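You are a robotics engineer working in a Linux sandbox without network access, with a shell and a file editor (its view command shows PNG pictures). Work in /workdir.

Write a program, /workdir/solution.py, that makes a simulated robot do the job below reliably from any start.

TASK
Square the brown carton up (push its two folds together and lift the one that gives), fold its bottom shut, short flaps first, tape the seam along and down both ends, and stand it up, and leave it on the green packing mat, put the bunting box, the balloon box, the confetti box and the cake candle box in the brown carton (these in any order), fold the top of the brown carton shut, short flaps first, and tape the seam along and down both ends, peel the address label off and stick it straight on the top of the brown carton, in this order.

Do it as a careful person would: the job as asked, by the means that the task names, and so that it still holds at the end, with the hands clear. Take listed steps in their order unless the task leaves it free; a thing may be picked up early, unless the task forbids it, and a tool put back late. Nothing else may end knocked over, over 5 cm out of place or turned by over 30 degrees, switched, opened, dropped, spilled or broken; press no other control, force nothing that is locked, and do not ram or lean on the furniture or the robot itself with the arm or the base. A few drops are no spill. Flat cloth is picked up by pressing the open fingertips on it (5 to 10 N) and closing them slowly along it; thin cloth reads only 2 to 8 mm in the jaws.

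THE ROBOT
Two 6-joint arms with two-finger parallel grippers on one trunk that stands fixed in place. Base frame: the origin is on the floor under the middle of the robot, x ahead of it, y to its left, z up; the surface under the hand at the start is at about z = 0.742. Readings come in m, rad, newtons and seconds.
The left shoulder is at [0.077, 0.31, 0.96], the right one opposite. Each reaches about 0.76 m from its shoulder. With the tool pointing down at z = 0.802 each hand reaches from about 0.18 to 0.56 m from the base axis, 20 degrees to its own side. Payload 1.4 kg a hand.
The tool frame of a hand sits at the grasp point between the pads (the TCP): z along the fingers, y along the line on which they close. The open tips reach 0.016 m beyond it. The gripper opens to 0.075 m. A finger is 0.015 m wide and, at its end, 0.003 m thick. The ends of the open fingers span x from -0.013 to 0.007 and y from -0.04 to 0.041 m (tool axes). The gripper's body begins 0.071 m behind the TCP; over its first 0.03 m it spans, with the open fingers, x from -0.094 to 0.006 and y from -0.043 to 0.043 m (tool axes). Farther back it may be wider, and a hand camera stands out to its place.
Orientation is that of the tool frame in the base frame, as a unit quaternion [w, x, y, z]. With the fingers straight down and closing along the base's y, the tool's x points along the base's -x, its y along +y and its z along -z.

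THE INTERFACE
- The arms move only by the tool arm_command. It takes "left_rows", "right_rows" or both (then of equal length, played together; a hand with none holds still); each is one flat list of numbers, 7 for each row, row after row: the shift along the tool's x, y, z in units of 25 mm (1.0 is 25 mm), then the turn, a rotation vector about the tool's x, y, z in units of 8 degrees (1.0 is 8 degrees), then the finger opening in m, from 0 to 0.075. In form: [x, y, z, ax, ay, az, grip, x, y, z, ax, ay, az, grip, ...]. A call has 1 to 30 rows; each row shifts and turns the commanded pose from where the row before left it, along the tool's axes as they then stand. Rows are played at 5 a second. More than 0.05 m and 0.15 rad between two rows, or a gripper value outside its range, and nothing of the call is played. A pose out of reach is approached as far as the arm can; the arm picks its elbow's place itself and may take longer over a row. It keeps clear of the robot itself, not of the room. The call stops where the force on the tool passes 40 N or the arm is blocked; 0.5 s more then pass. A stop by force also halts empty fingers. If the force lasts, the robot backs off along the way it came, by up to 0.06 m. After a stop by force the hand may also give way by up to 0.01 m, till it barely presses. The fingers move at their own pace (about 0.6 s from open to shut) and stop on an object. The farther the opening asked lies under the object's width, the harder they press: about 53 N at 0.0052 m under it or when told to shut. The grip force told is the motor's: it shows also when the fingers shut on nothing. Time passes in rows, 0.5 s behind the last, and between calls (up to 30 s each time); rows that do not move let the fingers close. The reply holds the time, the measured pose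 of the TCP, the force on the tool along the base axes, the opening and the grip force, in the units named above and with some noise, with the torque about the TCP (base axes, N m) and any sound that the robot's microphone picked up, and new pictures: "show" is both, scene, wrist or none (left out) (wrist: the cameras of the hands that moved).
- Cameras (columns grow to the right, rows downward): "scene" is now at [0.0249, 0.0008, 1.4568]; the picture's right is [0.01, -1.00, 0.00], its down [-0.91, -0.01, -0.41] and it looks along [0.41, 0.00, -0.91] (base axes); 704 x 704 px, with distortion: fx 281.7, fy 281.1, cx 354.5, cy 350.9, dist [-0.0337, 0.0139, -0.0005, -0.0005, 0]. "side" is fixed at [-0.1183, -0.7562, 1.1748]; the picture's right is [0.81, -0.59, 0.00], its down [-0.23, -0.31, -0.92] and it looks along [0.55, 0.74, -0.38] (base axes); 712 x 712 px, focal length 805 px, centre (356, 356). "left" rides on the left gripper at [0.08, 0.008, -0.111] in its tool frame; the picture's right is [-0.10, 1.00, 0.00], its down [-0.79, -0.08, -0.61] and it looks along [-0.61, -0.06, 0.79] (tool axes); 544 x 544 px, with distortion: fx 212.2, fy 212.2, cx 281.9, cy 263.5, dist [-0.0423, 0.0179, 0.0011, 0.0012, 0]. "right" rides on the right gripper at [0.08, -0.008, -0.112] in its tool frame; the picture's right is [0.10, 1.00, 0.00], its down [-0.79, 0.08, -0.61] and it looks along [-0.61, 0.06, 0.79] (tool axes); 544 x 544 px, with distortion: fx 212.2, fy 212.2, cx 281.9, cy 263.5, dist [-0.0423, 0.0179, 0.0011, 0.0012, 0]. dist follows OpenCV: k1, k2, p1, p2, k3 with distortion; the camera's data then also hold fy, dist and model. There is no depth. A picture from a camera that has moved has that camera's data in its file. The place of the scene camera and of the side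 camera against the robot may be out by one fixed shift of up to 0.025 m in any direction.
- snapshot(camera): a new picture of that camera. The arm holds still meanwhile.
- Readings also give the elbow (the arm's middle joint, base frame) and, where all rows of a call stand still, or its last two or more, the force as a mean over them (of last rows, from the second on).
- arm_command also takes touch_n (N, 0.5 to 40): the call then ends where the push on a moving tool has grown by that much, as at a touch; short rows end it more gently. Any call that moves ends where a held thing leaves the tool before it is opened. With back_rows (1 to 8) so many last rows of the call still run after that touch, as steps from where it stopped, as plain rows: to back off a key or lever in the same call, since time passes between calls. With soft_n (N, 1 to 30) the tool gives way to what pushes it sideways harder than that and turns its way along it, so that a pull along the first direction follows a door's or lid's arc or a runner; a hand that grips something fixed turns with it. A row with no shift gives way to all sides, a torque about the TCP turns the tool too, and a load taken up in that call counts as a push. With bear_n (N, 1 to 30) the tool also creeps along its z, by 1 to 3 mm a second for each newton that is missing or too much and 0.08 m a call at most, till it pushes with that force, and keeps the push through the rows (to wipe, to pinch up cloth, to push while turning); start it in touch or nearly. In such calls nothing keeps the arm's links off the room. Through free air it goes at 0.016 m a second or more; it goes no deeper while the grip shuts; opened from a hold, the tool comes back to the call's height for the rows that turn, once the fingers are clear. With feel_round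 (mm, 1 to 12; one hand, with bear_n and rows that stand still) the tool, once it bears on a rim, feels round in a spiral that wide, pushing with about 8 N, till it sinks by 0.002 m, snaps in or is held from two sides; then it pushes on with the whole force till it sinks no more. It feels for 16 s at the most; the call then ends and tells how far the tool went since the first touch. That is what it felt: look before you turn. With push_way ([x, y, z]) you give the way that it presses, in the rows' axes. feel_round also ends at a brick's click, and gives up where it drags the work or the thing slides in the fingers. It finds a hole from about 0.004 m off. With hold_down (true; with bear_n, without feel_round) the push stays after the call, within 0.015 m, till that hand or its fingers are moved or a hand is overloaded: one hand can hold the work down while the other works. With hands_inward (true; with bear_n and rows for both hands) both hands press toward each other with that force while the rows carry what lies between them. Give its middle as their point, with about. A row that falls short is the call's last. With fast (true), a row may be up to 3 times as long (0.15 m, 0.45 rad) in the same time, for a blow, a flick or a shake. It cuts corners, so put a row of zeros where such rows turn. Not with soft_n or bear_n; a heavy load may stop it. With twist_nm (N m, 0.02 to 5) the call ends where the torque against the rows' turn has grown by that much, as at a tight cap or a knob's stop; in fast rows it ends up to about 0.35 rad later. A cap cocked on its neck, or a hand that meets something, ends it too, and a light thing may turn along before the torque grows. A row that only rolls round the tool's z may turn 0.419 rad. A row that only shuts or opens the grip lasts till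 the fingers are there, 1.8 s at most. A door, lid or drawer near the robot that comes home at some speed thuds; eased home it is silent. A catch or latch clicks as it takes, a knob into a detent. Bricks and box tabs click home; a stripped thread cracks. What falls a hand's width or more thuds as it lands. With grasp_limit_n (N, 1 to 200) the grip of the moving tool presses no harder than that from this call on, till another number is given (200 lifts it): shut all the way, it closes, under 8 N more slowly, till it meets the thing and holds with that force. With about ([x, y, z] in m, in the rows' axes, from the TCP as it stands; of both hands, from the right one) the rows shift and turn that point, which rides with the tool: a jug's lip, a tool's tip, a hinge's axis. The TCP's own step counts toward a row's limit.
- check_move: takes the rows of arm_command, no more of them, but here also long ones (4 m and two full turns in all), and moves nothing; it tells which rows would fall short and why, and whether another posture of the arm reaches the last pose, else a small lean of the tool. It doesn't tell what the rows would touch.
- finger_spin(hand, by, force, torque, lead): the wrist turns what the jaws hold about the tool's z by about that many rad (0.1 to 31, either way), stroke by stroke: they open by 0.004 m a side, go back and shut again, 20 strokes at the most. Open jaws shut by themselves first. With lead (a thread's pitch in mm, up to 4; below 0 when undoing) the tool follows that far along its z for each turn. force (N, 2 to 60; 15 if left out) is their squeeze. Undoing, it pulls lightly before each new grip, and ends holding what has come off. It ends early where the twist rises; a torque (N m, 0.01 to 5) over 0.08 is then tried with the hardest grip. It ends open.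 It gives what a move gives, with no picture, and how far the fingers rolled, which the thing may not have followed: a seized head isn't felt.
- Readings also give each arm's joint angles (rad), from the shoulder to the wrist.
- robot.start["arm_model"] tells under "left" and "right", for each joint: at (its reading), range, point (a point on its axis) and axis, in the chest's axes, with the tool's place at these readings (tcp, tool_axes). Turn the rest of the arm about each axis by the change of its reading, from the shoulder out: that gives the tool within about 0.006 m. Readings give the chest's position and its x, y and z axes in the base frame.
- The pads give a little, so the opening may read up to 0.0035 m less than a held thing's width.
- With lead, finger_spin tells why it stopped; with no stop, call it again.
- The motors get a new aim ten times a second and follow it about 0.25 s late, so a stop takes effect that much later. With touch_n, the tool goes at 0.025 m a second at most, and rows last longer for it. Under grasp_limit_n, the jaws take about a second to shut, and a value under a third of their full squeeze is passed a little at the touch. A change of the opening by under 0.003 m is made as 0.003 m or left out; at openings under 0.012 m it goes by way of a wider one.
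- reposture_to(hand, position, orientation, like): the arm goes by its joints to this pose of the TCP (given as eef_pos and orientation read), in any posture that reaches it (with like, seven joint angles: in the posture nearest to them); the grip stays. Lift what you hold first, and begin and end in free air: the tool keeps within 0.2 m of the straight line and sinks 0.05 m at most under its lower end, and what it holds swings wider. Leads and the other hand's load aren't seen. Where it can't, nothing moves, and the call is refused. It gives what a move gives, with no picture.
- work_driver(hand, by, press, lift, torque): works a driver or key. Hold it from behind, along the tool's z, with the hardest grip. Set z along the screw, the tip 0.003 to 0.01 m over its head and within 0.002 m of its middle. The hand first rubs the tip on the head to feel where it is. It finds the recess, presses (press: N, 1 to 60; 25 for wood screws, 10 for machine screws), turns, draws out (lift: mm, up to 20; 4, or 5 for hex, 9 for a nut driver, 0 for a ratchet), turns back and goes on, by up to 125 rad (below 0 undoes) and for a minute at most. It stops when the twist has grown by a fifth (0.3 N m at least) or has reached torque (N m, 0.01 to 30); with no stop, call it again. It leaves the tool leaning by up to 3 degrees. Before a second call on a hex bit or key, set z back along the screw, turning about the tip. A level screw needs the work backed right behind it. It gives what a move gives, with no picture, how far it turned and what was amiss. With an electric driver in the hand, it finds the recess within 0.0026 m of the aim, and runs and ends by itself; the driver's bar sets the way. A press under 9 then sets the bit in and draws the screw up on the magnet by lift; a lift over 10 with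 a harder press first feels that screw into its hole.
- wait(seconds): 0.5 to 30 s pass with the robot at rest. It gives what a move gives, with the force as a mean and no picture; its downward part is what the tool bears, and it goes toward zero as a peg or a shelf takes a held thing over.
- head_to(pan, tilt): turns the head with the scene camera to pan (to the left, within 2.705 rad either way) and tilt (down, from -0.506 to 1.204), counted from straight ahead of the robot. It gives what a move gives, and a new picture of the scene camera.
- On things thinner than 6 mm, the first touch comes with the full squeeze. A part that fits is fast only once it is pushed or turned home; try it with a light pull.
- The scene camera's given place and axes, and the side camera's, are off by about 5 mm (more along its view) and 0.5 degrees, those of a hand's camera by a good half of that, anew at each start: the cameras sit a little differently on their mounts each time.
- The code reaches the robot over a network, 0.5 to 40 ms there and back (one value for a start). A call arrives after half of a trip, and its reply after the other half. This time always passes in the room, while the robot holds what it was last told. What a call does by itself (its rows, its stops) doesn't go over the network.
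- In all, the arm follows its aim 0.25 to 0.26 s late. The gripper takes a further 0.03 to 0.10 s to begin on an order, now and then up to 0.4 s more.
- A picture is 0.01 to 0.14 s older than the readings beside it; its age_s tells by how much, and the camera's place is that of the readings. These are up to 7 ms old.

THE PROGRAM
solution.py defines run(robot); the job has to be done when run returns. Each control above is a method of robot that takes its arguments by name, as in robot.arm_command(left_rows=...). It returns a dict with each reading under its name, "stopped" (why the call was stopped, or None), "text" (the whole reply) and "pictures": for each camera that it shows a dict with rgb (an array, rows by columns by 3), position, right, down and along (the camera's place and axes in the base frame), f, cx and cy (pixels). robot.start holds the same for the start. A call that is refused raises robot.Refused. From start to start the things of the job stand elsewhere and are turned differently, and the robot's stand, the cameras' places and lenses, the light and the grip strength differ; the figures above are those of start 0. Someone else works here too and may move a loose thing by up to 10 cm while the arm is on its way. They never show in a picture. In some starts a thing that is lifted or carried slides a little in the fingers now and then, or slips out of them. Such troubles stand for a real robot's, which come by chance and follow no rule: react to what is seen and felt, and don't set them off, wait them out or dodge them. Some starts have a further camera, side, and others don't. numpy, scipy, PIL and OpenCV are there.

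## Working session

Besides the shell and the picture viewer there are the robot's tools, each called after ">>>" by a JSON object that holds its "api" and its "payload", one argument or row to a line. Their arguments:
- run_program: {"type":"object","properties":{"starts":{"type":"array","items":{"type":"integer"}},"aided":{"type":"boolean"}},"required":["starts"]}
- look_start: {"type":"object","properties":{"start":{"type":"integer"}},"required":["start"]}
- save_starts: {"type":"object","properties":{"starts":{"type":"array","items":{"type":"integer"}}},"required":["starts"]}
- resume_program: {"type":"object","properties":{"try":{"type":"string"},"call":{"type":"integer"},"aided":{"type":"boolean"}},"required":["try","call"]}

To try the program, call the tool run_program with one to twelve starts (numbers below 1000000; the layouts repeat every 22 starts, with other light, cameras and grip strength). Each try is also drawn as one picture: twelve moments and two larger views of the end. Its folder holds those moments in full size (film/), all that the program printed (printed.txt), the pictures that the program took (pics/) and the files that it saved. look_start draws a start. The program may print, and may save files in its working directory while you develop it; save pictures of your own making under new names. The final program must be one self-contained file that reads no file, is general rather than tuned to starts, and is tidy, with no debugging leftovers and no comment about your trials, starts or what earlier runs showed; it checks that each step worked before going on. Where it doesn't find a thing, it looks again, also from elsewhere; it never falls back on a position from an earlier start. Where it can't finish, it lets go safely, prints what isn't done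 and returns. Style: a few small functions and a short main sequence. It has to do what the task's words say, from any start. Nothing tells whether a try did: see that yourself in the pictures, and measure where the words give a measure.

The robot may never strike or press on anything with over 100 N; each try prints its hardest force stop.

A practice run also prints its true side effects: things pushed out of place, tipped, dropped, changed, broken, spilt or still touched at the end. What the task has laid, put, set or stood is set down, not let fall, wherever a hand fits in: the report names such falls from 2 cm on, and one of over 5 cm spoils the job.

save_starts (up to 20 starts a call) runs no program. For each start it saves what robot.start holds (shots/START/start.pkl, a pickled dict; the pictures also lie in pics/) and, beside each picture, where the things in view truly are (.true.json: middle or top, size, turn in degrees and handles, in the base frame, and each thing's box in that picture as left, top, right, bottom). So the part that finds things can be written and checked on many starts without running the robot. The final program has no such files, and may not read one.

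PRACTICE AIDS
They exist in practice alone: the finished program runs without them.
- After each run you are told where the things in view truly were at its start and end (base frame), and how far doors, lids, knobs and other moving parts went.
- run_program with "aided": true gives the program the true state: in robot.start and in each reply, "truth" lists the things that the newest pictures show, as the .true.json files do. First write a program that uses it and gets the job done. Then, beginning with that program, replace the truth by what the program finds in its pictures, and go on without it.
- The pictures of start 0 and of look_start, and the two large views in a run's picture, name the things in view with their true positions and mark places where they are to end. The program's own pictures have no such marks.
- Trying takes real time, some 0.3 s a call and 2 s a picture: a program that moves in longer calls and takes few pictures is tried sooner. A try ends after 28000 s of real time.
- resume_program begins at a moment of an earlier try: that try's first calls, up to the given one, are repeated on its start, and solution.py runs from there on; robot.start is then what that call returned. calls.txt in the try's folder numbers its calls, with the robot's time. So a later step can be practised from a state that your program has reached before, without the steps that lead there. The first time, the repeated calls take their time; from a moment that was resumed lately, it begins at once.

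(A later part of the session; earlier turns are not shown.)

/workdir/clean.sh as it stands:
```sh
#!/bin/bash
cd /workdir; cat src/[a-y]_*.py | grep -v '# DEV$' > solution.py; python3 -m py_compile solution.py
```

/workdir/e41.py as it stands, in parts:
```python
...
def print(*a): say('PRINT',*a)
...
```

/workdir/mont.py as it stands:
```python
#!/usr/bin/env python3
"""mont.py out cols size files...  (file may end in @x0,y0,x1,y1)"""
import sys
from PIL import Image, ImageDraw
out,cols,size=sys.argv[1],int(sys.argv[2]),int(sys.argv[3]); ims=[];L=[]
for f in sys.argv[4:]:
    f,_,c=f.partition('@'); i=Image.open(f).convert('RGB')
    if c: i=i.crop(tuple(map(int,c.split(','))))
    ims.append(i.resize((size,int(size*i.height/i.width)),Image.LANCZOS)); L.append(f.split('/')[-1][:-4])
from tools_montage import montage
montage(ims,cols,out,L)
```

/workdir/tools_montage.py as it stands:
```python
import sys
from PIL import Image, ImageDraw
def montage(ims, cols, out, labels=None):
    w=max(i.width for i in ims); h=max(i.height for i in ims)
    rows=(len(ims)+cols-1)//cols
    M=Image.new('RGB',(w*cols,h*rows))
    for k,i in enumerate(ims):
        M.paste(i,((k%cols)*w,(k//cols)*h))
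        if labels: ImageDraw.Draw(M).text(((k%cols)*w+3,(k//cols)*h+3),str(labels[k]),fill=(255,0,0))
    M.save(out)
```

```bash
cd /workdir && cat > solution.py <<'E'
def run(robot):
    print(robot.start["text"])
    for cam in ("right", "scene", "side", "left"):
        try:
            r = robot.snapshot(camera=cam)
        except robot.Refused as e:
            print(e); continue
        for t in r.get("truth", []):
            if "carton" in t["name"]:
                print(cam, {k: v for k, v in t.items() if k in ("name", "centre", "yaw", "now", "tilt")})
E
sed -n 225,275p runs/107_start78/calls.txt | tr '\n' ';'
```

```text
225 499.7 s arm_command;226 499.7 s snapshot;227 508.8 s arm_command;228 508.8 s snapshot;229 510.1 s arm_command;230 511.8 s arm_command;231 513.8 s arm_command;232 515.0 s arm_command;233 516.1 s arm_command;234 520.6 s arm_command;235 520.7 s snapshot;236 529.4 s arm_command;237 529.4 s snapshot;238 530.7 s arm_command;239 533.2 s arm_command;240 537.7 s arm_command;241 538.6 s arm_command;242 539.6 s arm_command;243 541.5 s arm_command;244 547.9 s arm_command;245 549.1 s arm_command;246 551.2 s arm_command;247 552.4 s arm_command;248 553.5 s arm_command;249 558.3 s arm_command;250 562.7 s arm_command;251 562.7 s snapshot;252 571.0 s arm_command;253 574.8 s arm_command;254 579.3 s arm_command;255 584.7 s arm_command;256 589.2 s arm_command;257 590.8 s arm_command;258 594.5 s arm_command;259 594.6 s snapshot;260 600.7 s arm_command;261 605.0 s arm_command;262 605.9 s arm_command;263 606.9 s arm_command;264 606.9 s snapshot;265 608.7 s arm_command;266 610.0 s arm_command;267 610.1 s snapshot;268 611.9 s arm_command;269 616.0 s arm_command;270 617.0 s arm_command;271 617.0 s snapshot;272 619.0 s arm_command;273 621.6 s arm_command;274 623.1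 s arm_command;275 624.9 s arm_command;
```

>>> {"api": "resume_program", "payload": {
  "try": "107_start78",
  "call": 300,
  "aided": true
}}

```text
start 78: the program ran to its end; ended at 687 s after 4 calls; force stops 0; side effects: none; picture: runs/109_start78/film.png
truly, at the start (base frame, m): brown carton middle [0.529, 0.132, 0.744], turned -104.0 degrees; green packing mat top [0.485, 0.1, 0.742], turned -90.0 degrees; bunting box middle [0.491, 0.475, 0.755], turned 9.0 degrees; brown carton inside top [0.485, 0.143, 0.82], turned -104.0 degrees; balloon box middle [0.378, -0.156, 0.758], turned -94.0 degrees; confetti box middle [0.353, -0.267, 0.757], turned 5.0 degrees; cake candle box middle [0.363, 0.473, 0.751], turned -39.0 degrees; address label middle [0.596, 0.434, 0.816], turned -94.0 degrees; brown carton back bottom flap middle [0.406, 0.008, 0.753], turned to 0.0 degrees (shut 90.0, open 0.0); brown carton right bottom flap middle [0.403, -0.022, 0.746], turned to -0.0 degrees (shut 90.0, open 0.0); brown carton back wall middle [0.492, -0.013, 0.753], turned to 178.0 degrees (shut 90.0, open 0.0); brown carton front bottom flap middle [0.442, 0.154, 0.744], turned to 0.0 degrees (shut 90.0, open 0.0); brown carton left bottom flap middle [0.453, 0.182, 0.75], turned to 0.0 degrees (shut 90.0, open 0.0); brown carton back top flap middle [0.579, -0.034, 0.753], turned to 0.0 degrees (shut 90.0, open 0.0); brown carton left wall middle [0.536, 0.162, 0.75], turned to 2.0 degrees (shut 90.0, open 0.0); brown carton front top flap middle [0.615, 0.111, 0.744], turned to 0.0 degrees (shut 90.0, open 0.0)
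truly, at the end (base frame, m): brown carton middle [0.396, -0.075, 0.868], turned -75.0 degrees; green packing mat top [0.485, 0.1, 0.742], turned -90.0 degrees; bunting box middle [0.472, 0.524, 0.755], turned 1.0 degrees; brown carton inside top [0.47, -0.055, 0.913], turned -75.0 degrees; balloon box middle [0.368, -0.401, 0.758], turned -90.0 degrees; confetti box middle [0.352, -0.3, 0.757], turned 89.0 degrees; cake candle box middle [0.363, 0.473, 0.751], turned -39.0 degrees; address label middle [0.596, 0.434, 0.816], turned -94.0 degrees; red tape gun middle [0.486, -0.431, 0.769], turned -85.0 degrees
truly, parts that move: brown carton back bottom flap turns from 90 (shut) to 0 (open) degrees: 0 at the start, -67.4 to 90.3 on the way, 90.3 at the end; brown carton right bottom flap turns from 90 (shut) to 0 (open) degrees: -0 at the start, -0 to 131.7 on the way, 90 at the end; brown carton back wall turns from 90 (shut) to 0 (open) degrees: 178 at the start, 45 to 178 on the way, 92.6 at the end; brown carton front bottom flap turns from 90 (shut) to 0 (open) degrees: 0 at the start, -0.7 to 90.3 on the way, 90.3 at the end; brown carton left bottom flap turns from 90 (shut) to 0 (open) degrees: 0 at the start, 0 to 132 on the way, 90 at the end; brown carton back top flap turns from 90 (shut) to 0 (open) degrees: 0 at the start, 0 to 4.5 on the way, 2.1 at the end; brown carton left wall turns from 90 (shut) to 0 (open) degrees: 2 at the start, 2 to 135 on the way, 87.4 at the end; brown carton front top flap turns from 90 (shut) to 0 (open) degrees: 0 at the start, -1 to 3.5 on the way, 0.3 at the end
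clock: 686.8
left_eef_pos: [0.2011, 0.5003, 0.9902]
left_orientation: [0.002, -0.27, 0.963, 0.004]
left_contact_force: [0.7, -0.8, -1.0]
left_wrist_torque: [-0.01, 0.0, -0.06]
left_opening: 0.0
left_finger_force: 34.1
left_joint angles: [-0.894, 0.045, 0.0, 1.737, 1.351, 1.576, -0.347]
left_elbow: [0.08, 0.3251, 1.2238]
right_eef_pos: [0.1993, -0.4985, 0.9885]
right_orientation: [-0.004, 0.25, 0.968, 0.01]
right_contact_force: [0.2, -1.2, 0.4]
right_wrist_torque: [0.01, 0.0, 0.0]
right_opening: 0.0499
right_finger_force: 0.1
right_joint angles: [-0.897, 0.056, 0.0, 1.735, 1.368, 1.559, -0.393]
right_elbow: [0.0819, -0.327, 1.2242]
right joints allow a turn about the tool's z of: [2.618, -1.745]
chest position: [0.0003, 0.0001, 0.96]
chest axes: [[1.0, 0.0, 0.0], [0.0, 1.0, 0.0], [0.0, 0.0, 1.0]]
head pan, tilt: [0.0, 1.15]
right {'name': 'brown carton', 'centre': [0.396, -0.075, 0.868], 'yaw': -75.0, 'tilt': 90}
right {'name': 'brown carton inside', 'yaw': -75.0}
scene {'name': 'brown carton', 'centre': [0.396, -0.075, 0.868], 'yaw': -75.0, 'tilt': 90}
scene {'name': 'brown carton inside', 'yaw': -75.0}
side {'name': 'brown carton', 'centre': [0.396, -0.075, 0.868], 'yaw': -75.0, 'tilt': 90}
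side {'name': 'brown carton inside', 'yaw': -75.0}
left {'name': 'brown carton', 'centre': [0.396, -0.075, 0.868], 'yaw': -75.0, 'tilt': 90}
left {'name': 'brown carton inside', 'yaw': -75.0}
```

```bash
cd /workdir; sed -n 300,372p runs/107_start78/calls.txt | sed 's/arm_command/a/; s/snapshot/S/' | tr '\n' ';'; cat solution.py
```

```text
300 686.8 s a;301 686.8 s S;302 691.4 s S;303 695.4 s a;304 699.0 s a;305 700.0 s a;306 700.9 s a;307 701.0 s S;308 702.4 s a;309 704.1 s a;310 706.9 s a;311 711.3 s a;312 713.4 s a;313 717.2 s a;314 720.8 s a;315 720.8 s S;316 730.8 s a;317 730.8 s S;318 732.1 s a;319 734.0 s a;320 740.6 s a;321 741.8 s a;322 742.9 s a;323 747.7 s a;324 747.7 s S;325 758.0 s a;326 758.0 s S;327 759.3 s a;328 761.0 s a;329 762.2 s a;330 763.8 s a;331 767.7 s a;332 767.8 s S;333 778.0 s a;334 778.0 s S;335 779.2 s a;336 781.0 s a;337 782.2 s a;338 783.7 s a;339 787.7 s a;340 787.7 s S;341 796.4 s a;342 796.5 s S;343 797.8 s a;344 799.5 s a;345 800.6 s a;346 802.2 s a;347 806.2 s a;348 806.2 s S;349 815.9 s a;350 816.0 s S;351 817.2 s a;352 819.2 s a;353 820.4 s a;354 821.9 s a;355 825.9 s a;356 826.0 s S;357 835.4 s a;358 835.5 s S;359 836.8 s a;360 838.5 s a;361 839.6 s a;362 841.2 s a;363 845.1 s a;364 845.2 s S;365 854.2 s a;366 854.2 s S;367 855.5 s a;368 857.4 s a;369 858.6 s a;370 860.1 s a;371 864.1 s a;372 864.1 s S;def run(robot):
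    print(robot.start["text"])
    for cam in ("right", "scene", "side", "left"):
        try:
            r = robot.snapshot(camera=cam)
        except robot.Refused as e:
            print(e); continue
        for t in r.get("truth", []):
            if "carton" in t["name"]:
                print(cam, {k: v for k, v in t.items() if k in ("name", "centre", "yaw", "now", "tilt")})
```

>>> {"api": "resume_program", "payload": {
  "try": "107_start78",
  "call": 480,
  "aided": true
}}

```text
start 78: the program ran to its end; ended at 1133 s after 4 calls; force stops 0; side effects: none; picture: runs/110_start78/film.png
truly, at the start (base frame, m): brown carton middle [0.529, 0.132, 0.744], turned -104.0 degrees; green packing mat top [0.485, 0.1, 0.742], turned -90.0 degrees; bunting box middle [0.491, 0.475, 0.755], turned 9.0 degrees; brown carton inside top [0.485, 0.143, 0.82], turned -104.0 degrees; balloon box middle [0.378, -0.156, 0.758], turned -94.0 degrees; confetti box middle [0.353, -0.267, 0.757], turned 5.0 degrees; cake candle box middle [0.363, 0.473, 0.751], turned -39.0 degrees; address label middle [0.596, 0.434, 0.816], turned -94.0 degrees; brown carton back bottom flap middle [0.406, 0.008, 0.753], turned to 0.0 degrees (shut 90.0, open 0.0); brown carton right bottom flap middle [0.403, -0.022, 0.746], turned to -0.0 degrees (shut 90.0, open 0.0); brown carton back wall middle [0.492, -0.013, 0.753], turned to 178.0 degrees (shut 90.0, open 0.0); brown carton front bottom flap middle [0.442, 0.154, 0.744], turned to 0.0 degrees (shut 90.0, open 0.0); brown carton left bottom flap middle [0.453, 0.182, 0.75], turned to 0.0 degrees (shut 90.0, open 0.0); brown carton back top flap middle [0.579, -0.034, 0.753], turned to 0.0 degrees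 (shut 90.0, open 0.0); brown carton left wall middle [0.536, 0.162, 0.75], turned to 2.0 degrees (shut 90.0, open 0.0); brown carton front top flap middle [0.615, 0.111, 0.744], turned to 0.0 degrees (shut 90.0, open 0.0)
truly, at the end (base frame, m): brown carton middle [0.528, -0.004, 0.794], turned -91.0 degrees; green packing mat top [0.485, 0.1, 0.742], turned -90.0 degrees; bunting box middle [0.472, 0.524, 0.755], turned 1.0 degrees; balloon box middle [0.368, -0.401, 0.758], turned -90.0 degrees; confetti box middle [0.352, -0.3, 0.757], turned 89.0 degrees; cake candle box middle [0.363, 0.473, 0.751], turned -39.0 degrees; address label middle [0.596, 0.434, 0.816], turned -94.0 degrees; brown carton back top flap middle [0.374, -0.008, 0.883], turned to 0.1 degrees (shut 90.0, open 0.0); brown carton right top flap middle [0.449, -0.113, 0.879], turned to -1.4 degrees (shut 90.0, open 0.0); brown carton right wall middle [0.449, -0.113, 0.794], turned to 87.4 degrees (shut 90.0, open 0.0); brown carton back wall middle [0.374, -0.008, 0.794], turned to 92.6 degrees (shut 90.0, open 0.0); brown carton front top flap middle [0.529, -0.004, 0.883], turned to -2.4 degrees (shut 90.0, open 0.0); brown carton right bottom flap middle [0.448, -0.074, 0.748], turned to 89.9 degrees (shut 90.0, open 0.0); brown carton back bottom flap middle [0.412, -0.008, 0.744], turned to 90.2 degrees (shut 90.0, open 0.0); brown carton left top flap middle [0.452, 0.101, 0.879], turned to -0.1 degrees (shut 90.0, open 0.0); brown carton front bottom flap middle [0.489, -0.003, 0.744], turned to 90.2 degrees (shut 90.0, open 0.0)
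truly, parts that move: brown carton back bottom flap turns from 90 (shut) to 0 (open) degrees: 0 at the start, 0 to 90.3 on the way, 90.2 at the end; brown carton right bottom flap turns from 90 (shut) to 0 (open) degrees: -0 at the start, -0 to 90 on the way, 89.9 at the end; brown carton back wall turns from 90 (shut) to 0 (open) degrees: 178 at the start, 92.6 to 178 on the way, 92.6 at the end; brown carton front bottom flap turns from 90 (shut) to 0 (open) degrees: 0 at the start, 0 to 90.3 on the way, 90.2 at the end; brown carton left bottom flap turns from 90 (shut) to 0 (open) degrees: 0 at the start, 0 to 90 on the way, 89.9 at the end; brown carton back top flap turns from 90 (shut) to 0 (open) degrees: 0 at the start, 0 to 1.2 on the way, 0.1 at the end; brown carton left wall turns from 90 (shut) to 0 (open) degrees: 2 at the start, 2 to 87.4 on the way, 87.4 at the end; brown carton front top flap turns from 90 (shut) to 0 (open) degrees: 0 at the start, -16.3 to 0.6 on the way, -2.4 at the end
113, 0.879], 'now': -1.4}
scene {'name': 'brown carton right wall', 'centre': [0.449, -0.113, 0.794], 'now': 87.4}
scene {'name': 'brown carton back wall', 'centre': [0.374, -0.008, 0.794], 'now': 92.6}
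scene {'name': 'brown carton front top flap', 'centre': [0.529, -0.004, 0.883], 'now': -2.4}
scene {'name': 'brown carton right bottom flap', 'centre': [0.448, -0.074, 0.748], 'now': 89.9}
scene {'name': 'brown carton back bottom flap', 'centre': [0.412, -0.008, 0.744], 'now': 90.2}
scene {'name': 'brown carton left top flap', 'centre': [0.452, 0.101, 0.879], 'now': -0.1}
scene {'name': 'brown carton front bottom flap', 'centre': [0.489, -0.003, 0.744], 'now': 90.2}
side {'name': 'brown carton', 'centre': [0.528, -0.004, 0.794], 'yaw': -91.0, 'tilt': 90}
side {'name': 'brown carton back top flap', 'centre': [0.374, -0.008, 0.883], 'now': 0.1}
side {'name': 'brown carton right top flap', 'centre': [0.449, -0.113, 0.879], 'now': -1.4}
side {'name': 'brown carton right wall', 'centre': [0.449, -0.113, 0.794], 'now': 87.4}
side {'name': 'brown carton back wall', 'centre': [0.374, -0.008, 0.794], 'now': 92.6}
side {'name': 'brown carton front top flap', 'centre': [0.529, -0.004, 0.883], 'now': -2.4}
side {'name': 'brown carton right bottom flap', 'centre': [0.448, -0.074, 0.748], 'now': 89.9}
side {'name': 'brown carton back bottom flap', 'centre': [0.412, -0.008, 0.744], 'now': 90.2}
side {'name': 'brown carton left top flap', 'centre': [0.452, 0.101, 0.879], 'now': -0.1}
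side {'name': 'brown carton front bottom flap', 'centre': [0.489, -0.003, 0.744], 'now': 90.2}
left {'name': 'brown carton', 'centre': [0.528, -0.004, 0.794], 'yaw': -91.0, 'tilt': 90}
left {'name': 'brown carton back top flap', 'centre': [0.374, -0.008, 0.883], 'now': 0.1}
left {'name': 'brown carton right top flap', 'centre': [0.449, -0.113, 0.879], 'now': -1.4}
left {'name': 'brown carton right wall', 'centre': [0.449, -0.113, 0.794], 'now': 87.4}
left {'name': 'brown carton back wall', 'centre': [0.374, -0.008, 0.794], 'now': 92.6}
left {'name': 'brown carton front top flap', 'centre': [0.529, -0.004, 0.883], 'now': -2.4}
left {'name': 'brown carton right bottom flap', 'centre': [0.448, -0.074, 0.748], 'now': 89.9}
left {'name': 'brown carton back bottom flap', 'centre': [0.412, -0.008, 0.744], 'now': 90.2}
left {'name': 'brown carton left top flap', 'centre': [0.452, 0.101, 0.879], 'now': -0.1}
left {'name': 'brown carton front bottom flap', 'centre': [0.489, -0.003, 0.744], 'now': 90.2}
```

```bash
cd /workdir && ./clean.sh; head -n 22 runs/110_start78/printed.txt; ls runs/110_start78/pics | head -20; ./mont.py /tmp/m.png 3 600 $(ls runs/110_start78/pics/*right.png | tail -1) $(ls runs/110_start78/pics/*side.png | tail -1) $(ls runs/110_start78/pics/*scene.png | tail -1)@220,200,480,460
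```

```text
clock: 1132.5
left_eef_pos: [0.2041, 0.5029, 0.993]
left_orientation: [0.0, -0.271, 0.962, 0.003]
left_contact_force: [1.1, -0.2, -0.6]
left_mean force: [0.0, 0.06, -0.27]
left_wrist_torque: [-0.01, -0.01, 0.01]
left_opening: 0.0151
left_finger_force: 0.2
left_joint angles: [-0.892, 0.065, 0.0, 1.707, 1.367, 1.576, -0.342]
left_elbow: [0.083, 0.329, 1.2229]
right_eef_pos: [0.3978, -0.0708, 0.9006]
right_orientation: [0.157, -0.591, 0.692, 0.383]
right_contact_force: [0.5, -0.2, -0.6]
right_mean force: [-0.04, -0.3, -0.16]
right_wrist_torque: [0.03, -0.01, 0.02]
right_opening: 0.0
right_finger_force: 0.1
right_joint angles: [0.349, 0.59, 0.0, 1.485, 1.031, 0.717, -1.051]
right_elbow: [0.217, -0.2431, 1.1789]
right joints allow a turn about the tool's z of: [3.316, -0.873]
chest position: [0.0003, 0.0001, 0.96]
chest axes: [[1.0, 0.0, 0.0], [0.0, 1.0, 0.0], [0.0, 0.0, 1.0]]
539_right.json
539_right.png
540_scene.json
540_scene.png
541_side.json
541_side.png
542_left.json
542_left.png
```

View /tmp/m.png

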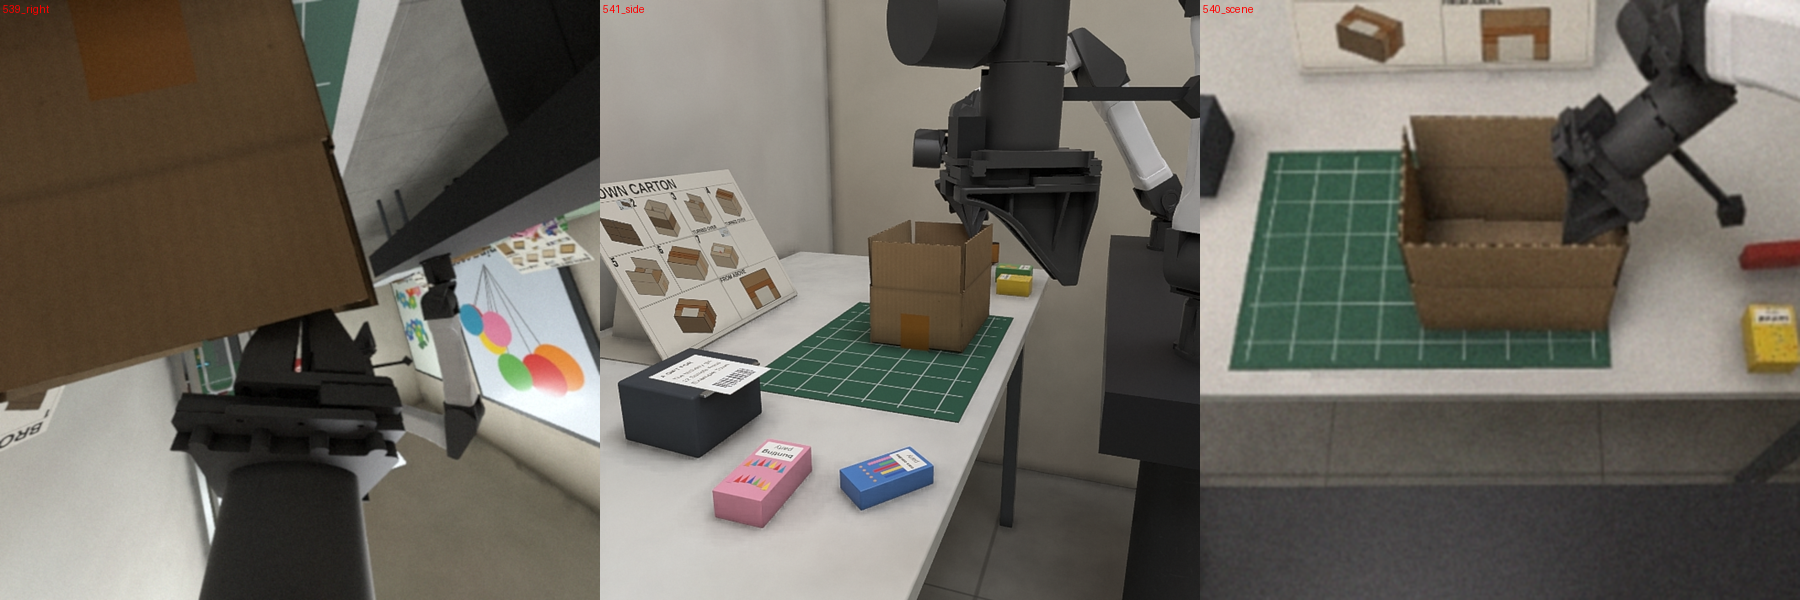

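```bash
cd /workdir && sed -n '1,/^BAR/p' src/f_see.py; sed -n '/^def find_board/,$p' src/f_see.py; sed -n '/^def find_feeder/,/^def reds_in/p' src/f_see.py
```

```text
# ---------------------------------------------------------------- fitting models to a picture

HUES = {"carton": (15, 41, 0.2), "red": (345, 372, 0.42), "bunting box": (315, 350, 0.14), "cake candle box": (200, 240, 0.25),
        "balloon box": (85, 142, 0.18), "confetti box": (43, 62, 0.35), "mat": (146, 178, 0.22)}
EDGES = np.array([a + (b - a) * np.linspace(0, 1, 13)[:, None]
                  for a, b in product(CORNERS, CORNERS) if (b - a).sum() == abs(b - a).sum() == 2])


class View:
    """What a picture shows of colours and edges, but for the parts that the given balls hide."""

    def __init__(self, cam, hiding=()):
        self.cam, hidden = cam, np.zeros(cam.image.shape[:2], np.uint8)
        self.hue, self.strength, self.light = cv2.split(cv2.cvtColor(cv2.GaussianBlur(cam.image, (0, 0), 0.6), cv2.COLOR_RGB2HSV))
        for *p, radius in hiding:
            depth = (p - cam.p) @ cam.R[:, 2]
            if depth > 0.15:
                cv2.circle(hidden, cam.pixel(p).astype(int).tolist(), int(cam.f[0] * (radius + 0.012) / depth * 1.2), 1, -1)
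        self.dark = (self.light < 0.53) & (self.strength < np.where(abs(self.hue - 235) < 45, 0.38, 0.15))
        self.bare = hidden == 0
        shade = np.log(cv2.GaussianBlur(cam.image, (0, 0), 0.7) + 0.1)
        steep = np.hypot(cv2.Sobel(shade, -1, 1, 0), cv2.Sobel(shade, -1, 0, 1)).mean(2) / 8
        self.shade = shade.mean(2)
        self.edges = (steep / (steep + 0.08) - 0.2).astype(np.float32) * self.bare

    def coloured(self, name):
        if name == "dark":
            return self.dark & self.bare
        low, high, least = HUES[name]
        return ((self.hue - low) % 360 < high - low) & (self.strength > least) & ~self.dark & self.bare

    def patch(self, name, zone):
        """The convex outline, filled, of the largest patch of this colour within the zone, or None."""
        mask = self.coloured(name) & zone
        count, parts = cv2.connectedComponents(cv2.morphologyEx(mask.astype(np.uint8), cv2.MORPH_CLOSE, np.ones((5, 5))))
        sizes = np.bincount(parts[mask], minlength=count + 1)
        if sizes.max() < 40:
            return None
        outline = cv2.convexHull(cv2.findNonZero((parts == sizes.argmax()).astype(np.uint8)))
        return cv2.fillConvexPoly(np.zeros(mask.shape, np.uint8), outline, 1) > 0

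    def votes(self, mask, unknown=False):
        return (np.where(mask, 1, -1) * (self.bare & ~(unknown & ~mask))).astype(np.float32)

    def cover(self, votes, solids, hiding=()):
        """The sum of the votes under the outlines of these convex solids, but for what the hiding ones cover."""
        outlines = [cv2.convexHull((self.cam.pixel(points) * 16).clip(-1e5, 1e5).astype(np.int32)) for points in (*solids, *hiding)]
        every = np.vstack(outlines)[:, 0] // 16
        (left, top), (right, bottom) = np.maximum(every.min(0) - 1, 0), every.max(0).clip(0) + 3
        votes = votes[top:bottom, left:right]
        canvas = np.zeros(votes.shape, np.uint8)
        for n, outline in enumerate(outlines if votes.size else ()):
            cv2.fillConvexPoly(canvas, outline - np.int32([left, top]) * 16, 255 * (n < len(solids)), cv2.LINE_AA, 4)
        return float((canvas * votes).sum()) / 255

    def agreement(self, mask, solids, hiding=()):
        """The share that the mask and the outlines of these solids have in common, dark parts left aside."""
        votes = self.votes(mask, self.dark)
        inside, amiss = (self.cover(np.maximum(sign * votes, 0), solids, hiding) for sign in (1, -1))
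        return inside / max(1, (votes > 0).sum() + amiss)

    def along_edges(self, blocks):
        """How well the edges of these blocks, as far as they don't hide each other, lie on the picture's edges."""
        P = np.concatenate([block.points(EDGES[block.half[abs(EDGES[:, 0] - EDGES[:, 1]).argmax(1)] > 0.005]) for block in blocks])
        uv, rays = self.cam.pixel(P), ((P[:, 1:] + P[:, :-1]) / 2 - self.cam.p).reshape(-1, 3)
        seen = np.ones(len(rays), bool)
        for block in blocks:
            d, eye = block.R.T @ rays.T + 1e-9, ((self.cam.p - block.p) @ block.R)[:, None]
            middle, half = -eye / d, block.half[:, None] / abs(d)
            enter = (middle - half).max(0)
            seen &= (enter > (middle + half).min(0)) | (enter > 0.999)
        values = np.nan_to_num(sample(self.edges, (uv[:, 1:] + uv[:, :-1]) / 2)) * np.linalg.norm(np.diff(uv, axis=1), axis=2)
        return float(values.ravel() @ seen)

    def fluting(self, flap):
        """How much the picture flickers along the flap's free edge, where the card's flutes show."""
        shades = sample(self.shade, self.cam.pixel(flap.points(Y + np.linspace(-0.9, 0.9, int(flap.half[0] / 0.002))[:, None] * X)))
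        steps = np.nan_to_num(abs(np.diff(shades)))
        return float((steps / (steps + 0.08)).sum())

    def match(self, votes, blocks, weight=4):
        return self.cover(votes, [block.points(CORNERS) for block in blocks]) + weight * self.along_edges(blocks)


def search(score, spread, rounds=24, count=40):
    """The numbers, within some spreads of zero, that score best: each round draws new ones round the last round's best."""
    chance, mean, cov = np.random.default_rng(0), np.zeros(len(spread)), np.diag(np.square(spread))
    for _ in range(rounds):
        tries = np.vstack([mean, chance.multivariate_normal(mean, cov, count)])
        best = tries[np.argsort([-score(x) for x in tries])[:count // 5]]
        mean, cov = best.mean(0), 0.6 * cov + 0.4 * (best - mean).T @ (best - mean) / len(best)
    return mean


def best_place(view, mask, height, score, yaws):
    """The point at this height and the axes that score best, starting from the middle of the mask."""
    p = view.cam.on_level(np.argwhere(mask).mean(0)[::-1], height)
    yaw = max(yaws * DEG, key=lambda yaw: score(p, rot(yaw * Z)))
    x = search(lambda x: score(p + (x[0], x[1], 0), rot((yaw + x[2]) * Z)), (0.008, 0.008, 0.12), 16, 30)
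    return p + (x[0], x[1], 0), rot((yaw + x[2]) * Z)


# ---------------------------------------------------------------- finding the things

BOXES = {"cake candle box": V(0.085, 0.045, 0.022), "bunting box": V(0.1, 0.052, 0.03),
         "balloon box": V(0.08, 0.05, 0.036), "confetti box": V(0.07, 0.05, 0.035)}
FEEDER, LABEL, GUN_SIZE = V(0.118, 0.12, 0.075), V(0.114, 0.076), V(0.307, 0.125, 0.058)
BOARD_LEAN = 28 * DEG
RING = np.array([(np.cos(a), np.sin(a), z) for a in np.arange(20) * np.pi / 10 for z in (-1, 1)])
BAR = CORNERS * (0.0624, 0.009, 0.013) + (-0.088, -0.0146, 0.0046)
def find_board(view, mat):
    """The board that leans behind the mat, placed by its brown drawings; without them, the room where it could be."""
    brown = view.coloured("carton") & (view.strength > 0.27)
    _, parts, stats, _ = cv2.connectedComponentsWithStats(brown.astype(np.uint8))
    by_gun = cv2.dilate(view.coloured("red").astype(np.uint8), np.ones((5, 5))) > 0
    elsewhere = np.unique(parts[by_gun | ~table_zone(view.cam, mat, (0.165, -0.42), (1.2, 0.5))])
    pixels = np.argwhere(~np.isin(parts, elsewhere) & (stats[parts, cv2.CC_STAT_AREA] > 30))[:, ::-1] * 1.0
    R, foot, width = rot(BOARD_LEAN * Y), mat + V(0.175, 0, 0), 0.26
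    if len(pixels) > 300:
        foot[0] = np.percentile(view.cam.on_level(pixels, TABLE_TOP + 0.017)[:, 0], 0.5) - 0.012
        rays = view.cam.ray(pixels)
        across = view.cam.p[1] + rays[:, 1] * ((foot - view.cam.p) @ R[:, 0]) / (rays @ R[:, 0])
        foot[1], width = np.percentile(across, (1, 99)).mean(), 0.22
    return Block(foot + R @ V(0.01, 0, 0.15), R, V(0.01, width, 0.15))


def loose_flaps(carton):
    """The flaps whose angle a picture has to tell."""
    if abs(carton.R[2, 1]) < 0.5:
        return [(carton.facing(Z), TOP if carton.rigid else BOTTOM)]
    return [] if carton.shut(carton.upper) else [(wall, carton.upper) for wall in WALLS]


def fit_carton(view, votes, guess):
    """The carton near guess that fits the picture best, and its score."""
    flaps, near, skewing = loose_flaps(guess), (guess.near, guess.upper), not guess.rigid
    trust = np.r_[0.14, [0.2] * len(flaps)]

    def varied(x):
        bent = {key: min(guess.flaps[key] + angle, (77 if key[0] in ("front", "back") else 91) * DEG) for key, angle in zip(flaps, x[4:])}
        carton = guess.but(skew=max(guess.skew + x[3] * skewing, 2 * DEG), flaps={**guess.flaps, **bent})
        return carton.placed(V(*(guess.middle[:2] + x[:2]), carton.middle[2]), rot(x[2] * Z) @ guess.R)

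    def score(x):
        carton = varied(x)
        flutes = view.fluting(carton.flap(*near)) if len(flaps) > 1 else 0
        return view.match(votes, carton.blocks()) + 18 * flutes - 20 * np.log1p(np.square(x[3:] / trust)).sum()

    x = search(score, np.r_[0.009, 0.009, 0.05, trust], 14, 40)
    for n, key in enumerate(flaps):
        swung = [np.where(np.arange(len(x)) == 4 + n, angle - guess.flaps[key], x) for angle in np.arange(-40, 91, 3) * DEG]
        x = max([x, *swung], key=score)
    x = x + search(lambda step: score(x + step), np.r_[0.003, 0.003, 0.02, trust / 2.5], 16, 40)
    return varied(x), score(x)
def find_feeder(view, zone):
    block = find_block(view, "dark", FEEDER, zone, np.arange(-180, 180, 4), lambda feeder: [label_on(feeder)])
    return block and Feeder(block.p, block.R, block.half)


def reds_in(view, zone):
```

```bash
cd /workdir && cat lib.py | cut -c1-220; ls -t k*.py | head -20 | tr '\n' ' '; grep -l "sees.pkl" *.py; ls runs/*/sees.pkl | wc -l; cat k41.py | cut -c1-200 | head -30
```

```text
"dev: the sources as a module"
import glob as _glob
for _f in sorted(_glob.glob('/workdir/src/[a-y]_*.py')): exec(compile(open(_f).read(),_f,'exec'))
np.set_printoptions(precision=3,suppress=True,linewidth=170)
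def say(*a): pass
def tell(*a,**k): pass
def wrist_log(*a): pass
def seen_log(*a): pass
def step_log(*a): pass
def gun_log(*a): pass
import traceback
def H(side):
    h=Hand.__new__(Hand); h.side,h.s=side,SIDE[side]; h.grip,h.trim,h.astray=OPEN,np.zeros(3),False; h.hold()
    h.error,h.doubt=np.zeros(22),np.diag(ERROR_SPREAD**2); h.force=h.torque=np.zeros(3); h.squeeze=20; h.opening=0.0
    return h
k45.py k31.py k18.py k44.py k43.py k42.py k41.py k40.py k35.py k34.py k33.py k32.py k30.py k22.py k20.py k25.py k24.py k23.py k21.py k19.py e40.py
e41.py
e43.py
e44.py
e45.py
k20.py
k21.py
k22.py
t1.py
t2.py
102
from lib import *
import json
from PIL import Image
def cam_of(f):
    d=json.load(open(f+'.json')); d['rgb']=np.array(Image.open(f+'.png').convert('RGB')); return Camera(d)
def placed(f):
    cam=cam_of(f); mat=find_mat(cam); return cam,mat
if __name__=='__main__':
    cam,mat=placed('runs/104_start66/pics/296_scene'); print(mat)
    px=lambda a:(V(*a)-(0,540))/2.7+(440,270)-0.5
    R=rot(109*DEG*Z)@rot(np.pi*X); p=V(0.407,-0.447,0.767)
    for n,a,z in [('c',(290,647),.795),('c',(320,700),.795),('c',(165,768),.795),('c',(158,757),.795),('c',(195,678),.795),('handle end',(398,660),.78),('roll',(218,676),.789),('roller',(160,770),.79)
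        print(n,((cam.on_level(px(a),z)-p)@R).round(3))
```

```bash
cd /workdir && cat k22.py | cut -c1-240; echo ------; cat k20.py | cut -c1-240; ls -la runs/*/sees.pkl | awk '{print $5, $9}' | tail -n 50 | tr '\n' ';'; cat src/b_cam.py | sed -n 1,75p
```

```text
from k20 import *
import lib,time
class R: pass
def mk(d):
    rig=R(); rig.drawings=d['drawings']; rig.things={k:(Gun(*b[:2]) if k=='gun' else Block(*b)) for k,b in d['things'].items()}; rig.carton=d['before']; rig.mat=d['mat']
    v=View(d['cam'],d['balls']); return rig,v,carton_votes(rig,v)
def fl(c): return [round(c.flaps[f]/DEG) for f in loose_flaps(c)]
def desc(c): return '%s up %s head %.0f skew %.0f %s'%(c.middle.round(3),c.R[2].round(0),bearing(c.seam)/DEG,c.skew/DEG,fl(c))
if __name__=='__main__':
    run,ns=sys.argv[1],[int(a) for a in sys.argv[2:]]
    for d in load(f'runs/{run}/sees.pkl'):
        if d['n'] in ns or d['n']+1 in ns or not ns:
            rig,v,votes=mk(d); t=time.time(); a=best_fit(v,votes,d['guess'],d['before'])
            print(d['n'],d['stage'],desc(a),'misfit %.3f %.1fs'%(misfit(v,votes,a),time.time()-t),'| logged',desc(d['true']))
------
from lib import *
import pickle,sys,glob
def load(path):
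    out=[]
    for d in pickle.load(open(path,'rb')):
        shot=dict(d['shot']); shot['rgb']=cv2.imdecode(shot['rgb'],1); cam=Camera(shot); d['cam']=cam.moved(d['err'],cam.p)
        for k in ('guess','true','before'):
            if k in d: c=Carton(V(0,0,0),np.eye(3)); vars(c).update(d[k]); d[k]=c
        out.append(d)
    return out
def draw(d,cs,S=3,half=110,view=None):
    cam=d['cam']; im=cv2.resize(cam.rgb,None,fx=S,fy=S,interpolation=cv2.INTER_CUBIC)
    if view is not None: im[cv2.resize((~view.bare).astype(np.uint8),None,fx=S,fy=S,interpolation=0)>0]//=2
    for c,col in zip(cs,((0,255,255),(255,0,255))):
        for b in c.blocks():
            k=b.half.argmin(); P=b.points(CORNERS[CORNERS[:,k]>0]*(np.arange(3)!=k))[[0,1,3,2]]
            cv2.polylines(im,[((cam.pixel(P)*S+(S-1)/2)*16).astype(np.int32)],True,col,1,cv2.LINE_AA,4)
    u,w=(cam.pixel(d['true'].middle)*S).astype(int); return im[w-half*S:w+half*S,u-half*S:u+half*S]
if __name__=='__main__':
    D=load('runs/070_start1/sees.pkl'); ims=[draw(d,[d['true']],3,85,View(d['cam'],d['balls'])) for d in D[4:10]]
    cv2.imwrite('v/m1.png',np.vstack([np.hstack(ims[:3]),np.hstack(ims[3:])])[...,::-1])
810919 runs/095_start24/sees.pkl;810158 runs/096_start24/sees.pkl;5 runs/097_start24/sees.pkl;810349 runs/098_start24/sees.pkl;24193427 runs/099_start30/sees.pkl;19593334 runs/099_start31/sees.pkl;24465193 runs/099_start32/sees.pkl;20500726 runs/099_start33/sees.pkl;9180335 runs/099_start34/sees.pkl;23561854 runs/099_start35/sees.pkl;20834674 runs/099_start36/sees.pkl;20617401 runs/099_start37/sees.pkl;8668715 runs/099_start39/sees.pkl;28635863 runs/099_start45/sees.pkl;7058635 runs/099_start65/sees.pkl;5 runs/100_start38/sees.pkl;1232447 runs/101_start65/sees.pkl;21207862 runs/103_start22/sees.pkl;19080155 runs/103_start35/sees.pkl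;19653481 runs/103_start36/sees.pkl;21242517 runs/103_start37/sees.pkl;25813522 runs/103_start39/sees.pkl;18042749 runs/103_start41/sees.pkl;15755269 runs/103_start42/sees.pkl;23664997 runs/103_start45/sees.pkl;18332958 runs/103_start46/sees.pkl;23903965 runs/103_start47/sees.pkl;27458721 runs/103_start50/sees.pkl;22273501 runs/103_start56/sees.pkl;5 runs/105_start52/sees.pkl;5 runs/105_start69/sees.pkl;14762516 runs/106_start0/sees.pkl;6522181 runs/106_start1/sees.pkl;3818979 runs/106_start11/sees.pkl;10558428 runs/106_start15/sees.pkl;18989498 runs/106_start16/sees.pkl;7420905 runs/106_start18/sees.pkl;11610616 runs/106_start19/sees.pkl;11826296 runs/106_start20/sees.pkl;11873963 runs/106_start3/sees.pkl;14921821 runs/106_start4/sees.pkl;8648311 runs/106_start8/sees.pkl;8019581 runs/106_start9/sees.pkl;19858805 runs/108_start71/sees.pkl;21139962 runs/108_start74/sees.pkl;19822668 runs/108_start75/sees.pkl;18792613 runs/108_start77/sees.pkl;26863312 runs/108_start78/sees.pkl;24279352 runs/108_start81/sees.pkl;23556074 runs/108_start82/sees.pkl;

# ---------------------------------------------------------------- cameras

class Camera:
    """One picture, its colours balanced on the table, with the place it was taken from."""

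    def __init__(self, shot):
        self.rgb = shot["rgb"]
        self.p = np.array(shot["position"], float)
        self.R = Rotation.from_matrix(np.column_stack([shot["right"], shot["down"], shot["along"]])).as_matrix()
        self.f, self.c = V(shot["f"], shot.get("fy", shot["f"])), V(shot["cx"], shot["cy"])
        self.k = np.array(shot.get("dist", [0] * 5), float)
        some = self.rgb[::4, ::4].reshape(-1, 3).astype(np.float32)
        grey = some[(np.ptp(some, axis=1) < 0.45 * some.mean(1)) & (some.max(1) < 252)]
        white = np.median(grey[grey.min(1) >= np.percentile(grey.min(1), 85)], 0)
        self.image = self.rgb.astype(np.float32) / white

    def pixel(self, P):
        Q = (np.asarray(P, float) - self.p) @ self.R
        depth = np.maximum(Q[..., 2], 1e-3)
        x, y = np.clip(Q[..., 0] / depth, -3, 3), np.clip(Q[..., 1] / depth, -3, 3)
        k, r = self.k, x * x + y * y
        g = 1 + r * (k[0] + r * (k[1] + r * k[4]))
        return np.stack([x * g + 2 * k[2] * x * y + k[3] * (r + 2 * x * x),
                         y * g + k[2] * (r + 2 * y * y) + 2 * k[3] * x * y], -1) * self.f + self.c

    def ray(self, uv):
        uv = np.asarray(uv, float)
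        K = np.array([[self.f[0], 0, self.c[0]], [0, self.f[1], self.c[1]], [0, 0, 1]])
        xy = cv2.undistortPoints(uv.reshape(-1, 1, 2), K, self.k).reshape(uv.shape)
        return np.concatenate([xy, np.ones(xy.shape[:-1] + (1,))], -1) @ self.R.T

    def on_level(self, uv, z):
        d = self.ray(uv)
        return self.p + d * ((z - self.p[2]) / d[..., 2:])

    def moved(self, x, pivot):
        cam, R = copy.copy(self), rot(x[3:6])
        cam.R, cam.p = R @ self.R, pivot + R @ (self.p - pivot) + x[:3]
        return cam


def sample(image, uv):
    """The image's values at these pixels; nan outside it."""
    flat = uv.reshape(len(uv), -1, 2).astype(np.float32)
    out = cv2.remap(image, flat[..., 0], flat[..., 1], cv2.INTER_LINEAR, borderValue=(np.nan,) * 4)
    return out.reshape(uv.shape[:-1] + image.shape[2:])


# ---------------------------------------------------------------- the mat as a measuring grid

MAT, MAT_TOP, TABLE_TOP = V(0.16, 0.22), 0.742, 0.74


def mat_green(image):
    r, g, b = np.moveaxis(cv2.blur(image, (3, 3)), -1, 0)
    return (g > 1.2 * r) & (g > 0.98 * b) & (b > 0.92 * r) & (g > 0.14) & (g < 0.75)


def mat_marks(step=0.0125):
    """Points on the mat's printed lines and on its rim, their normals, and which are on the rim."""
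    xs, ys = np.arange(-0.1375, 0.14, step), np.arange(-0.1875, 0.19, step)
    marks = [(x, y, 0, 1, 0) for y in np.arange(-4, 5) * 0.05 for x in xs if abs(x % 0.05 - 0.025) > 0.006]
    marks += [(x, y, 1, 0, 0) for x in np.arange(-2.5, 3) * 0.05 for y in ys if abs(wrap(y, 0.05)) > 0.006]
    for s in (1, -1):
        marks += [(x, s * MAT[1], 0, s, 1) for x in np.arange(-0.15, 0.151, step)]
        marks += [(s * MAT[0], y, s, 0, 1) for y in np.arange(-0.2125, 0.213, step)]
    m = np.array(marks)
    return m[:, :2] @ [X, Y], m[:, 2:4] @ [X, Y], m[:, 4] > 0


def rough_mat_fit(cam, mat, pivot, green, spread):
    """The shift and turn of the camera that bring green inside the mat's rim and white outside it."""
    white = cv2.erode((cam.image.min(2) > 0.7).astype(np.uint8), np.ones((7, 7)))
```

```bash
cd /workdir && cat > solution.py <<'E'
import pickle
def run(robot):
    out = [robot.start]
    for _ in range(3):
        out.append(robot.snapshot(camera="scene"))
    pickle.dump(out, open("shots.pkl", "wb"))
E
sed -n '/^def upend/,$p' src/h_square.py; grep -n "def upend" src/*.py
```

```text
def upend(rig, carton, goal):
    """Stand the lying carton up like goal, by the upper one of the flaps that point toward the robot."""
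    name, steps = carton.facing(Z), turning(carton, goal, 90 * DEG, rig.mat[2] + 0.17)
    dip = max(0.0, carton.flaps[name, goal.upper] + 28 * DEG)
    lead(rig, *take_flap(rig, steps[:1] + steps[1 + int(dip / 0.2):], name, goal.upper, rig.hands,
                         lambda hand: [(hand.s * (LONG / 2 - 0.02), 0.045, swing) for swing in (80, 65, 95, 50) if dip < 0.15]
                         + [(hand.s * along, 0.058, swing) for along in (0.03, 0) for swing in (45, 55, 35)], dip))
    return goal


def fold_walls(rig, carton, angle):
    """Hold the lower layer down, push the free fold toward the other and lift it along its arc up to angle."""
    left, right = rig.hands
    (u, v, _), things = carton.R.T, list(rig.things.values())
    flat = carton.skew < 20 * DEG
    pins = [tips(carton.spot(0.074 if flat else -0.035, -0.098, 0.001), lean(bearing(v) / DEG - turn, pitch, 90))
            for pitch in (38, 41, 44) for turn in ((15, 10, 20) if flat else (5, 15, 25))]
    ways = [[backed(pin, 0.055), *[(pin[0] - 0.032 * v + 0.014 * Z, *pin[1:])] * (not flat), raised(pin, 0.005), pin] for pin in pins]
    before, *way_in = choose(left, ways, things, enough=0.015)
    pin = way_in[-1]

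    def on_wall(a, R, off=0.0):
        along, out = u * np.cos(a) + Z * np.sin(a), u * np.sin(a) - Z * np.cos(a)
        return tips(carton.spot(LONG / 2, 0, 0) + along * 0.135 + out * (0.006 + off), R)

    def arc(R):
        angles = np.linspace(max(carton.skew, 8 * DEG), angle, 12)
        if flat:
            start = [tips(carton.spot(0.275, 0, -0.0005), R), pushing(tips(carton.spot(0.249, 0, -0.0005), R), -4 * u)]
        else:
            start = [(on_wall(carton.skew, R, 0.01)[0] + distance * u, R, 0.0) for distance in (0.04, 0)]
        return start + [pushing(on_wall(a, R), 3.5 * (Z * np.cos(a) - u * np.sin(a))) for a in angles]

    path = choose(right, [arc(rot(Z * turn * DEG) @ frame(-Z * np.sin(pitch * DEG) - u * np.cos(pitch * DEG), -v))
                          for pitch in ((50, 45) if flat else (35, 40)) for turn in (0, -20, -40)], things, bodies(left, [pin]))
    rig.travel(right, raised(path[0], 0.02), carton.blocks())
    rig.travel(left, before, carton.blocks())
    rig.move({left: [*way_in, pushing(pin, -15 * Z + 3 * v)]}, speed=0.08)
    rig.settle({right: path[0]})
    rig.move({right: path[1:]}, speed=0.07, rest=1)
    tell(rig, 'folded')  # DEV
    back = np.linspace(angle, max(angle - 72 * DEG, 15 * DEG), 7)
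    rig.move({right: [on_wall(a, path[0][1]) for a in back] + [(on_wall(back[-1], path[0][1])[0] + 0.05 * u, path[0][1])]}, speed=0.1)
    rig.move({left: [*way_in[::-1], before]}, speed=0.1)
    return carton.but(skew=angle - 57 * DEG)


def squeeze(rig, steps, spot):
    """Take the carton through the steps between two fingertips that press on its end walls, at this spot from its middle."""
    carton, things = steps[0], list(rig.things.values())

    def pressing(hand, share, turn, pitch):
        way = []
        for step in steps:
            inward = -hand.s * step.seam
            p = step.middle + step.R @ carton.R.T @ spot - inward * (LONG / 2 + BOARD + 0.002)
            z = lean(bearing(inward) / DEG + np.clip(hand.s * turn + share * (90 - bearing(step.seam) / DEG), -45, 45), pitch)[:, 2]
            way.append(pushing(tips(p, frame(z, hand.s * unit(cross(z, inward)) - 0.5 * inward)), 17 * inward + 0.5 * Z))
        return [(way[0][0] - 0.03 * unit(way[0][3]), *way[0][1:3]), *way, (way[-1][0] - 0.03 * unit(way[-1][3]), *way[-1][1:3])]

    def along(first, last, **options):
        rig.move({hand: path[first:last] for hand, path in paths.items()}, speed=0.05, **options)
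        if max(hand.force @ unit(path[last - 1][3]) for hand, path in paths.items()) > -6:
            raise Failed("the carton isn't between the hands")

    paths = {hand: choose(hand, [pressing(hand, *way) for way in product((0, 0.5, 1), (22, 28, 16), (25, 32, 45))], things)
             for hand in rig.hands}
    for hand in rig.hands:
        rig.travel(hand, paths[hand][0], carton.blocks())
    rig.settle({hand: path[0] for hand, path in paths.items()}, within=0.002)
    confirm(rig, carton)
    rig.move({hand: [path[1][:3]] for hand, path in paths.items()}, speed=0.05)
    along(1, 2, rest=1)
    tell(rig, 'squeezed')  # DEV
    along(2, 3, rest=3)
    tell(rig, 'hanging')  # DEV
    along(3, len(steps) + 1, rest=1)
    tell(rig, 'down')  # DEV
    rig.move({hand: [path[-2][:3], path[-1]] for hand, path in paths.items()}, speed=0.05)
    return steps[-1]


def carry(rig, carton, goal):
    """Move the shut carton to stand like goal."""
    return squeeze(rig, turning(carton, goal, 0, carton.middle[2] + 0.003), 0.015 * Z)


def lay_over(rig, carton, goal):
    """Lay the carton, which stands on its open flaps, on its far wall like goal.

    Held near its upper near edge, it hangs aslant, and comes down on that wall."""
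    edge = goal.flap(goal.facing(-Z), TOP)
    edge = edge.p + edge.R[:, 1] * FLAP / 2
    steps = [goal.placed(edge + rot(-a * goal.seam) @ (goal.middle - edge) + lift * Z, rot(-a * goal.seam) @ goal.R)
             for a, lift in zip(V(40, 40, 30, 20, 10, 0) * DEG, (0.015, 0, 0, 0, 0, 0))]
    return squeeze(rig, [carton, *steps], 0.048 * cross(Z, carton.seam) + 0.027 * Z)
src/h_square.py:53:def upend(rig, carton, goal):
```

>>> {"api": "resume_program", "payload": {
  "try": "107_start78",
  "call": 324,
  "aided": true
}}

```text
start 78: the program ran to its end; ended at 748 s after 3 calls; force stops 0; side effects: none; picture: runs/111_start78/film.png
truly, at the start (base frame, m): brown carton middle [0.529, 0.132, 0.744], turned -104.0 degrees; green packing mat top [0.485, 0.1, 0.742], turned -90.0 degrees; bunting box middle [0.491, 0.475, 0.755], turned 9.0 degrees; brown carton inside top [0.485, 0.143, 0.82], turned -104.0 degrees; balloon box middle [0.378, -0.156, 0.758], turned -94.0 degrees; confetti box middle [0.353, -0.267, 0.757], turned 5.0 degrees; cake candle box middle [0.363, 0.473, 0.751], turned -39.0 degrees; address label middle [0.596, 0.434, 0.816], turned -94.0 degrees; brown carton back bottom flap middle [0.406, 0.008, 0.753], turned to 0.0 degrees (shut 90.0, open 0.0); brown carton right bottom flap middle [0.403, -0.022, 0.746], turned to -0.0 degrees (shut 90.0, open 0.0); brown carton back wall middle [0.492, -0.013, 0.753], turned to 178.0 degrees (shut 90.0, open 0.0); brown carton front bottom flap middle [0.442, 0.154, 0.744], turned to 0.0 degrees (shut 90.0, open 0.0); brown carton left bottom flap middle [0.453, 0.182, 0.75], turned to 0.0 degrees (shut 90.0, open 0.0); brown carton back top flap middle [0.579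, -0.034, 0.753], turned to 0.0 degrees (shut 90.0, open 0.0); brown carton left wall middle [0.536, 0.162, 0.75], turned to 2.0 degrees (shut 90.0, open 0.0); brown carton front top flap middle [0.615, 0.111, 0.744], turned to 0.0 degrees (shut 90.0, open 0.0)
truly, at the end (base frame, m): brown carton middle [0.525, -0.002, 0.794], turned -91.0 degrees; green packing mat top [0.485, 0.1, 0.742], turned -90.0 degrees; bunting box middle [0.472, 0.524, 0.755], turned 1.0 degrees; balloon box middle [0.368, -0.401, 0.758], turned -90.0 degrees; confetti box middle [0.352, -0.3, 0.757], turned 89.0 degrees; cake candle box middle [0.363, 0.473, 0.751], turned -39.0 degrees; address label middle [0.596, 0.434, 0.816], turned -94.0 degrees; red tape gun middle [0.486, -0.431, 0.769], turned -85.0 degrees
truly, parts that move: brown carton back bottom flap turns from 90 (shut) to 0 (open) degrees: 0 at the start, 0 to 90.3 on the way, 90.2 at the end; brown carton right bottom flap turns from 90 (shut) to 0 (open) degrees: -0 at the start, -0 to 90 on the way, 89.9 at the end; brown carton back wall turns from 90 (shut) to 0 (open) degrees: 178 at the start, 92.6 to 178 on the way, 92.6 at the end; brown carton front bottom flap turns from 90 (shut) to 0 (open) degrees: 0 at the start, 0 to 90.3 on the way, 90.2 at the end; brown carton left bottom flap turns from 90 (shut) to 0 (open) degrees: 0 at the start, 0 to 90 on the way, 90 at the end; brown carton back top flap turns from 90 (shut) to 0 (open) degrees: 0 at the start, 0 to 1.2 on the way, 1.2 at the end; brown carton left wall turns from 90 (shut) to 0 (open) degrees: 2 at the start, 2 to 87.4 on the way, 87.4 at the end; brown carton front top flap turns from 90 (shut) to 0 (open) degrees: 0 at the start, -16.3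 to 0.5 on the way, -2.6 at the end
```

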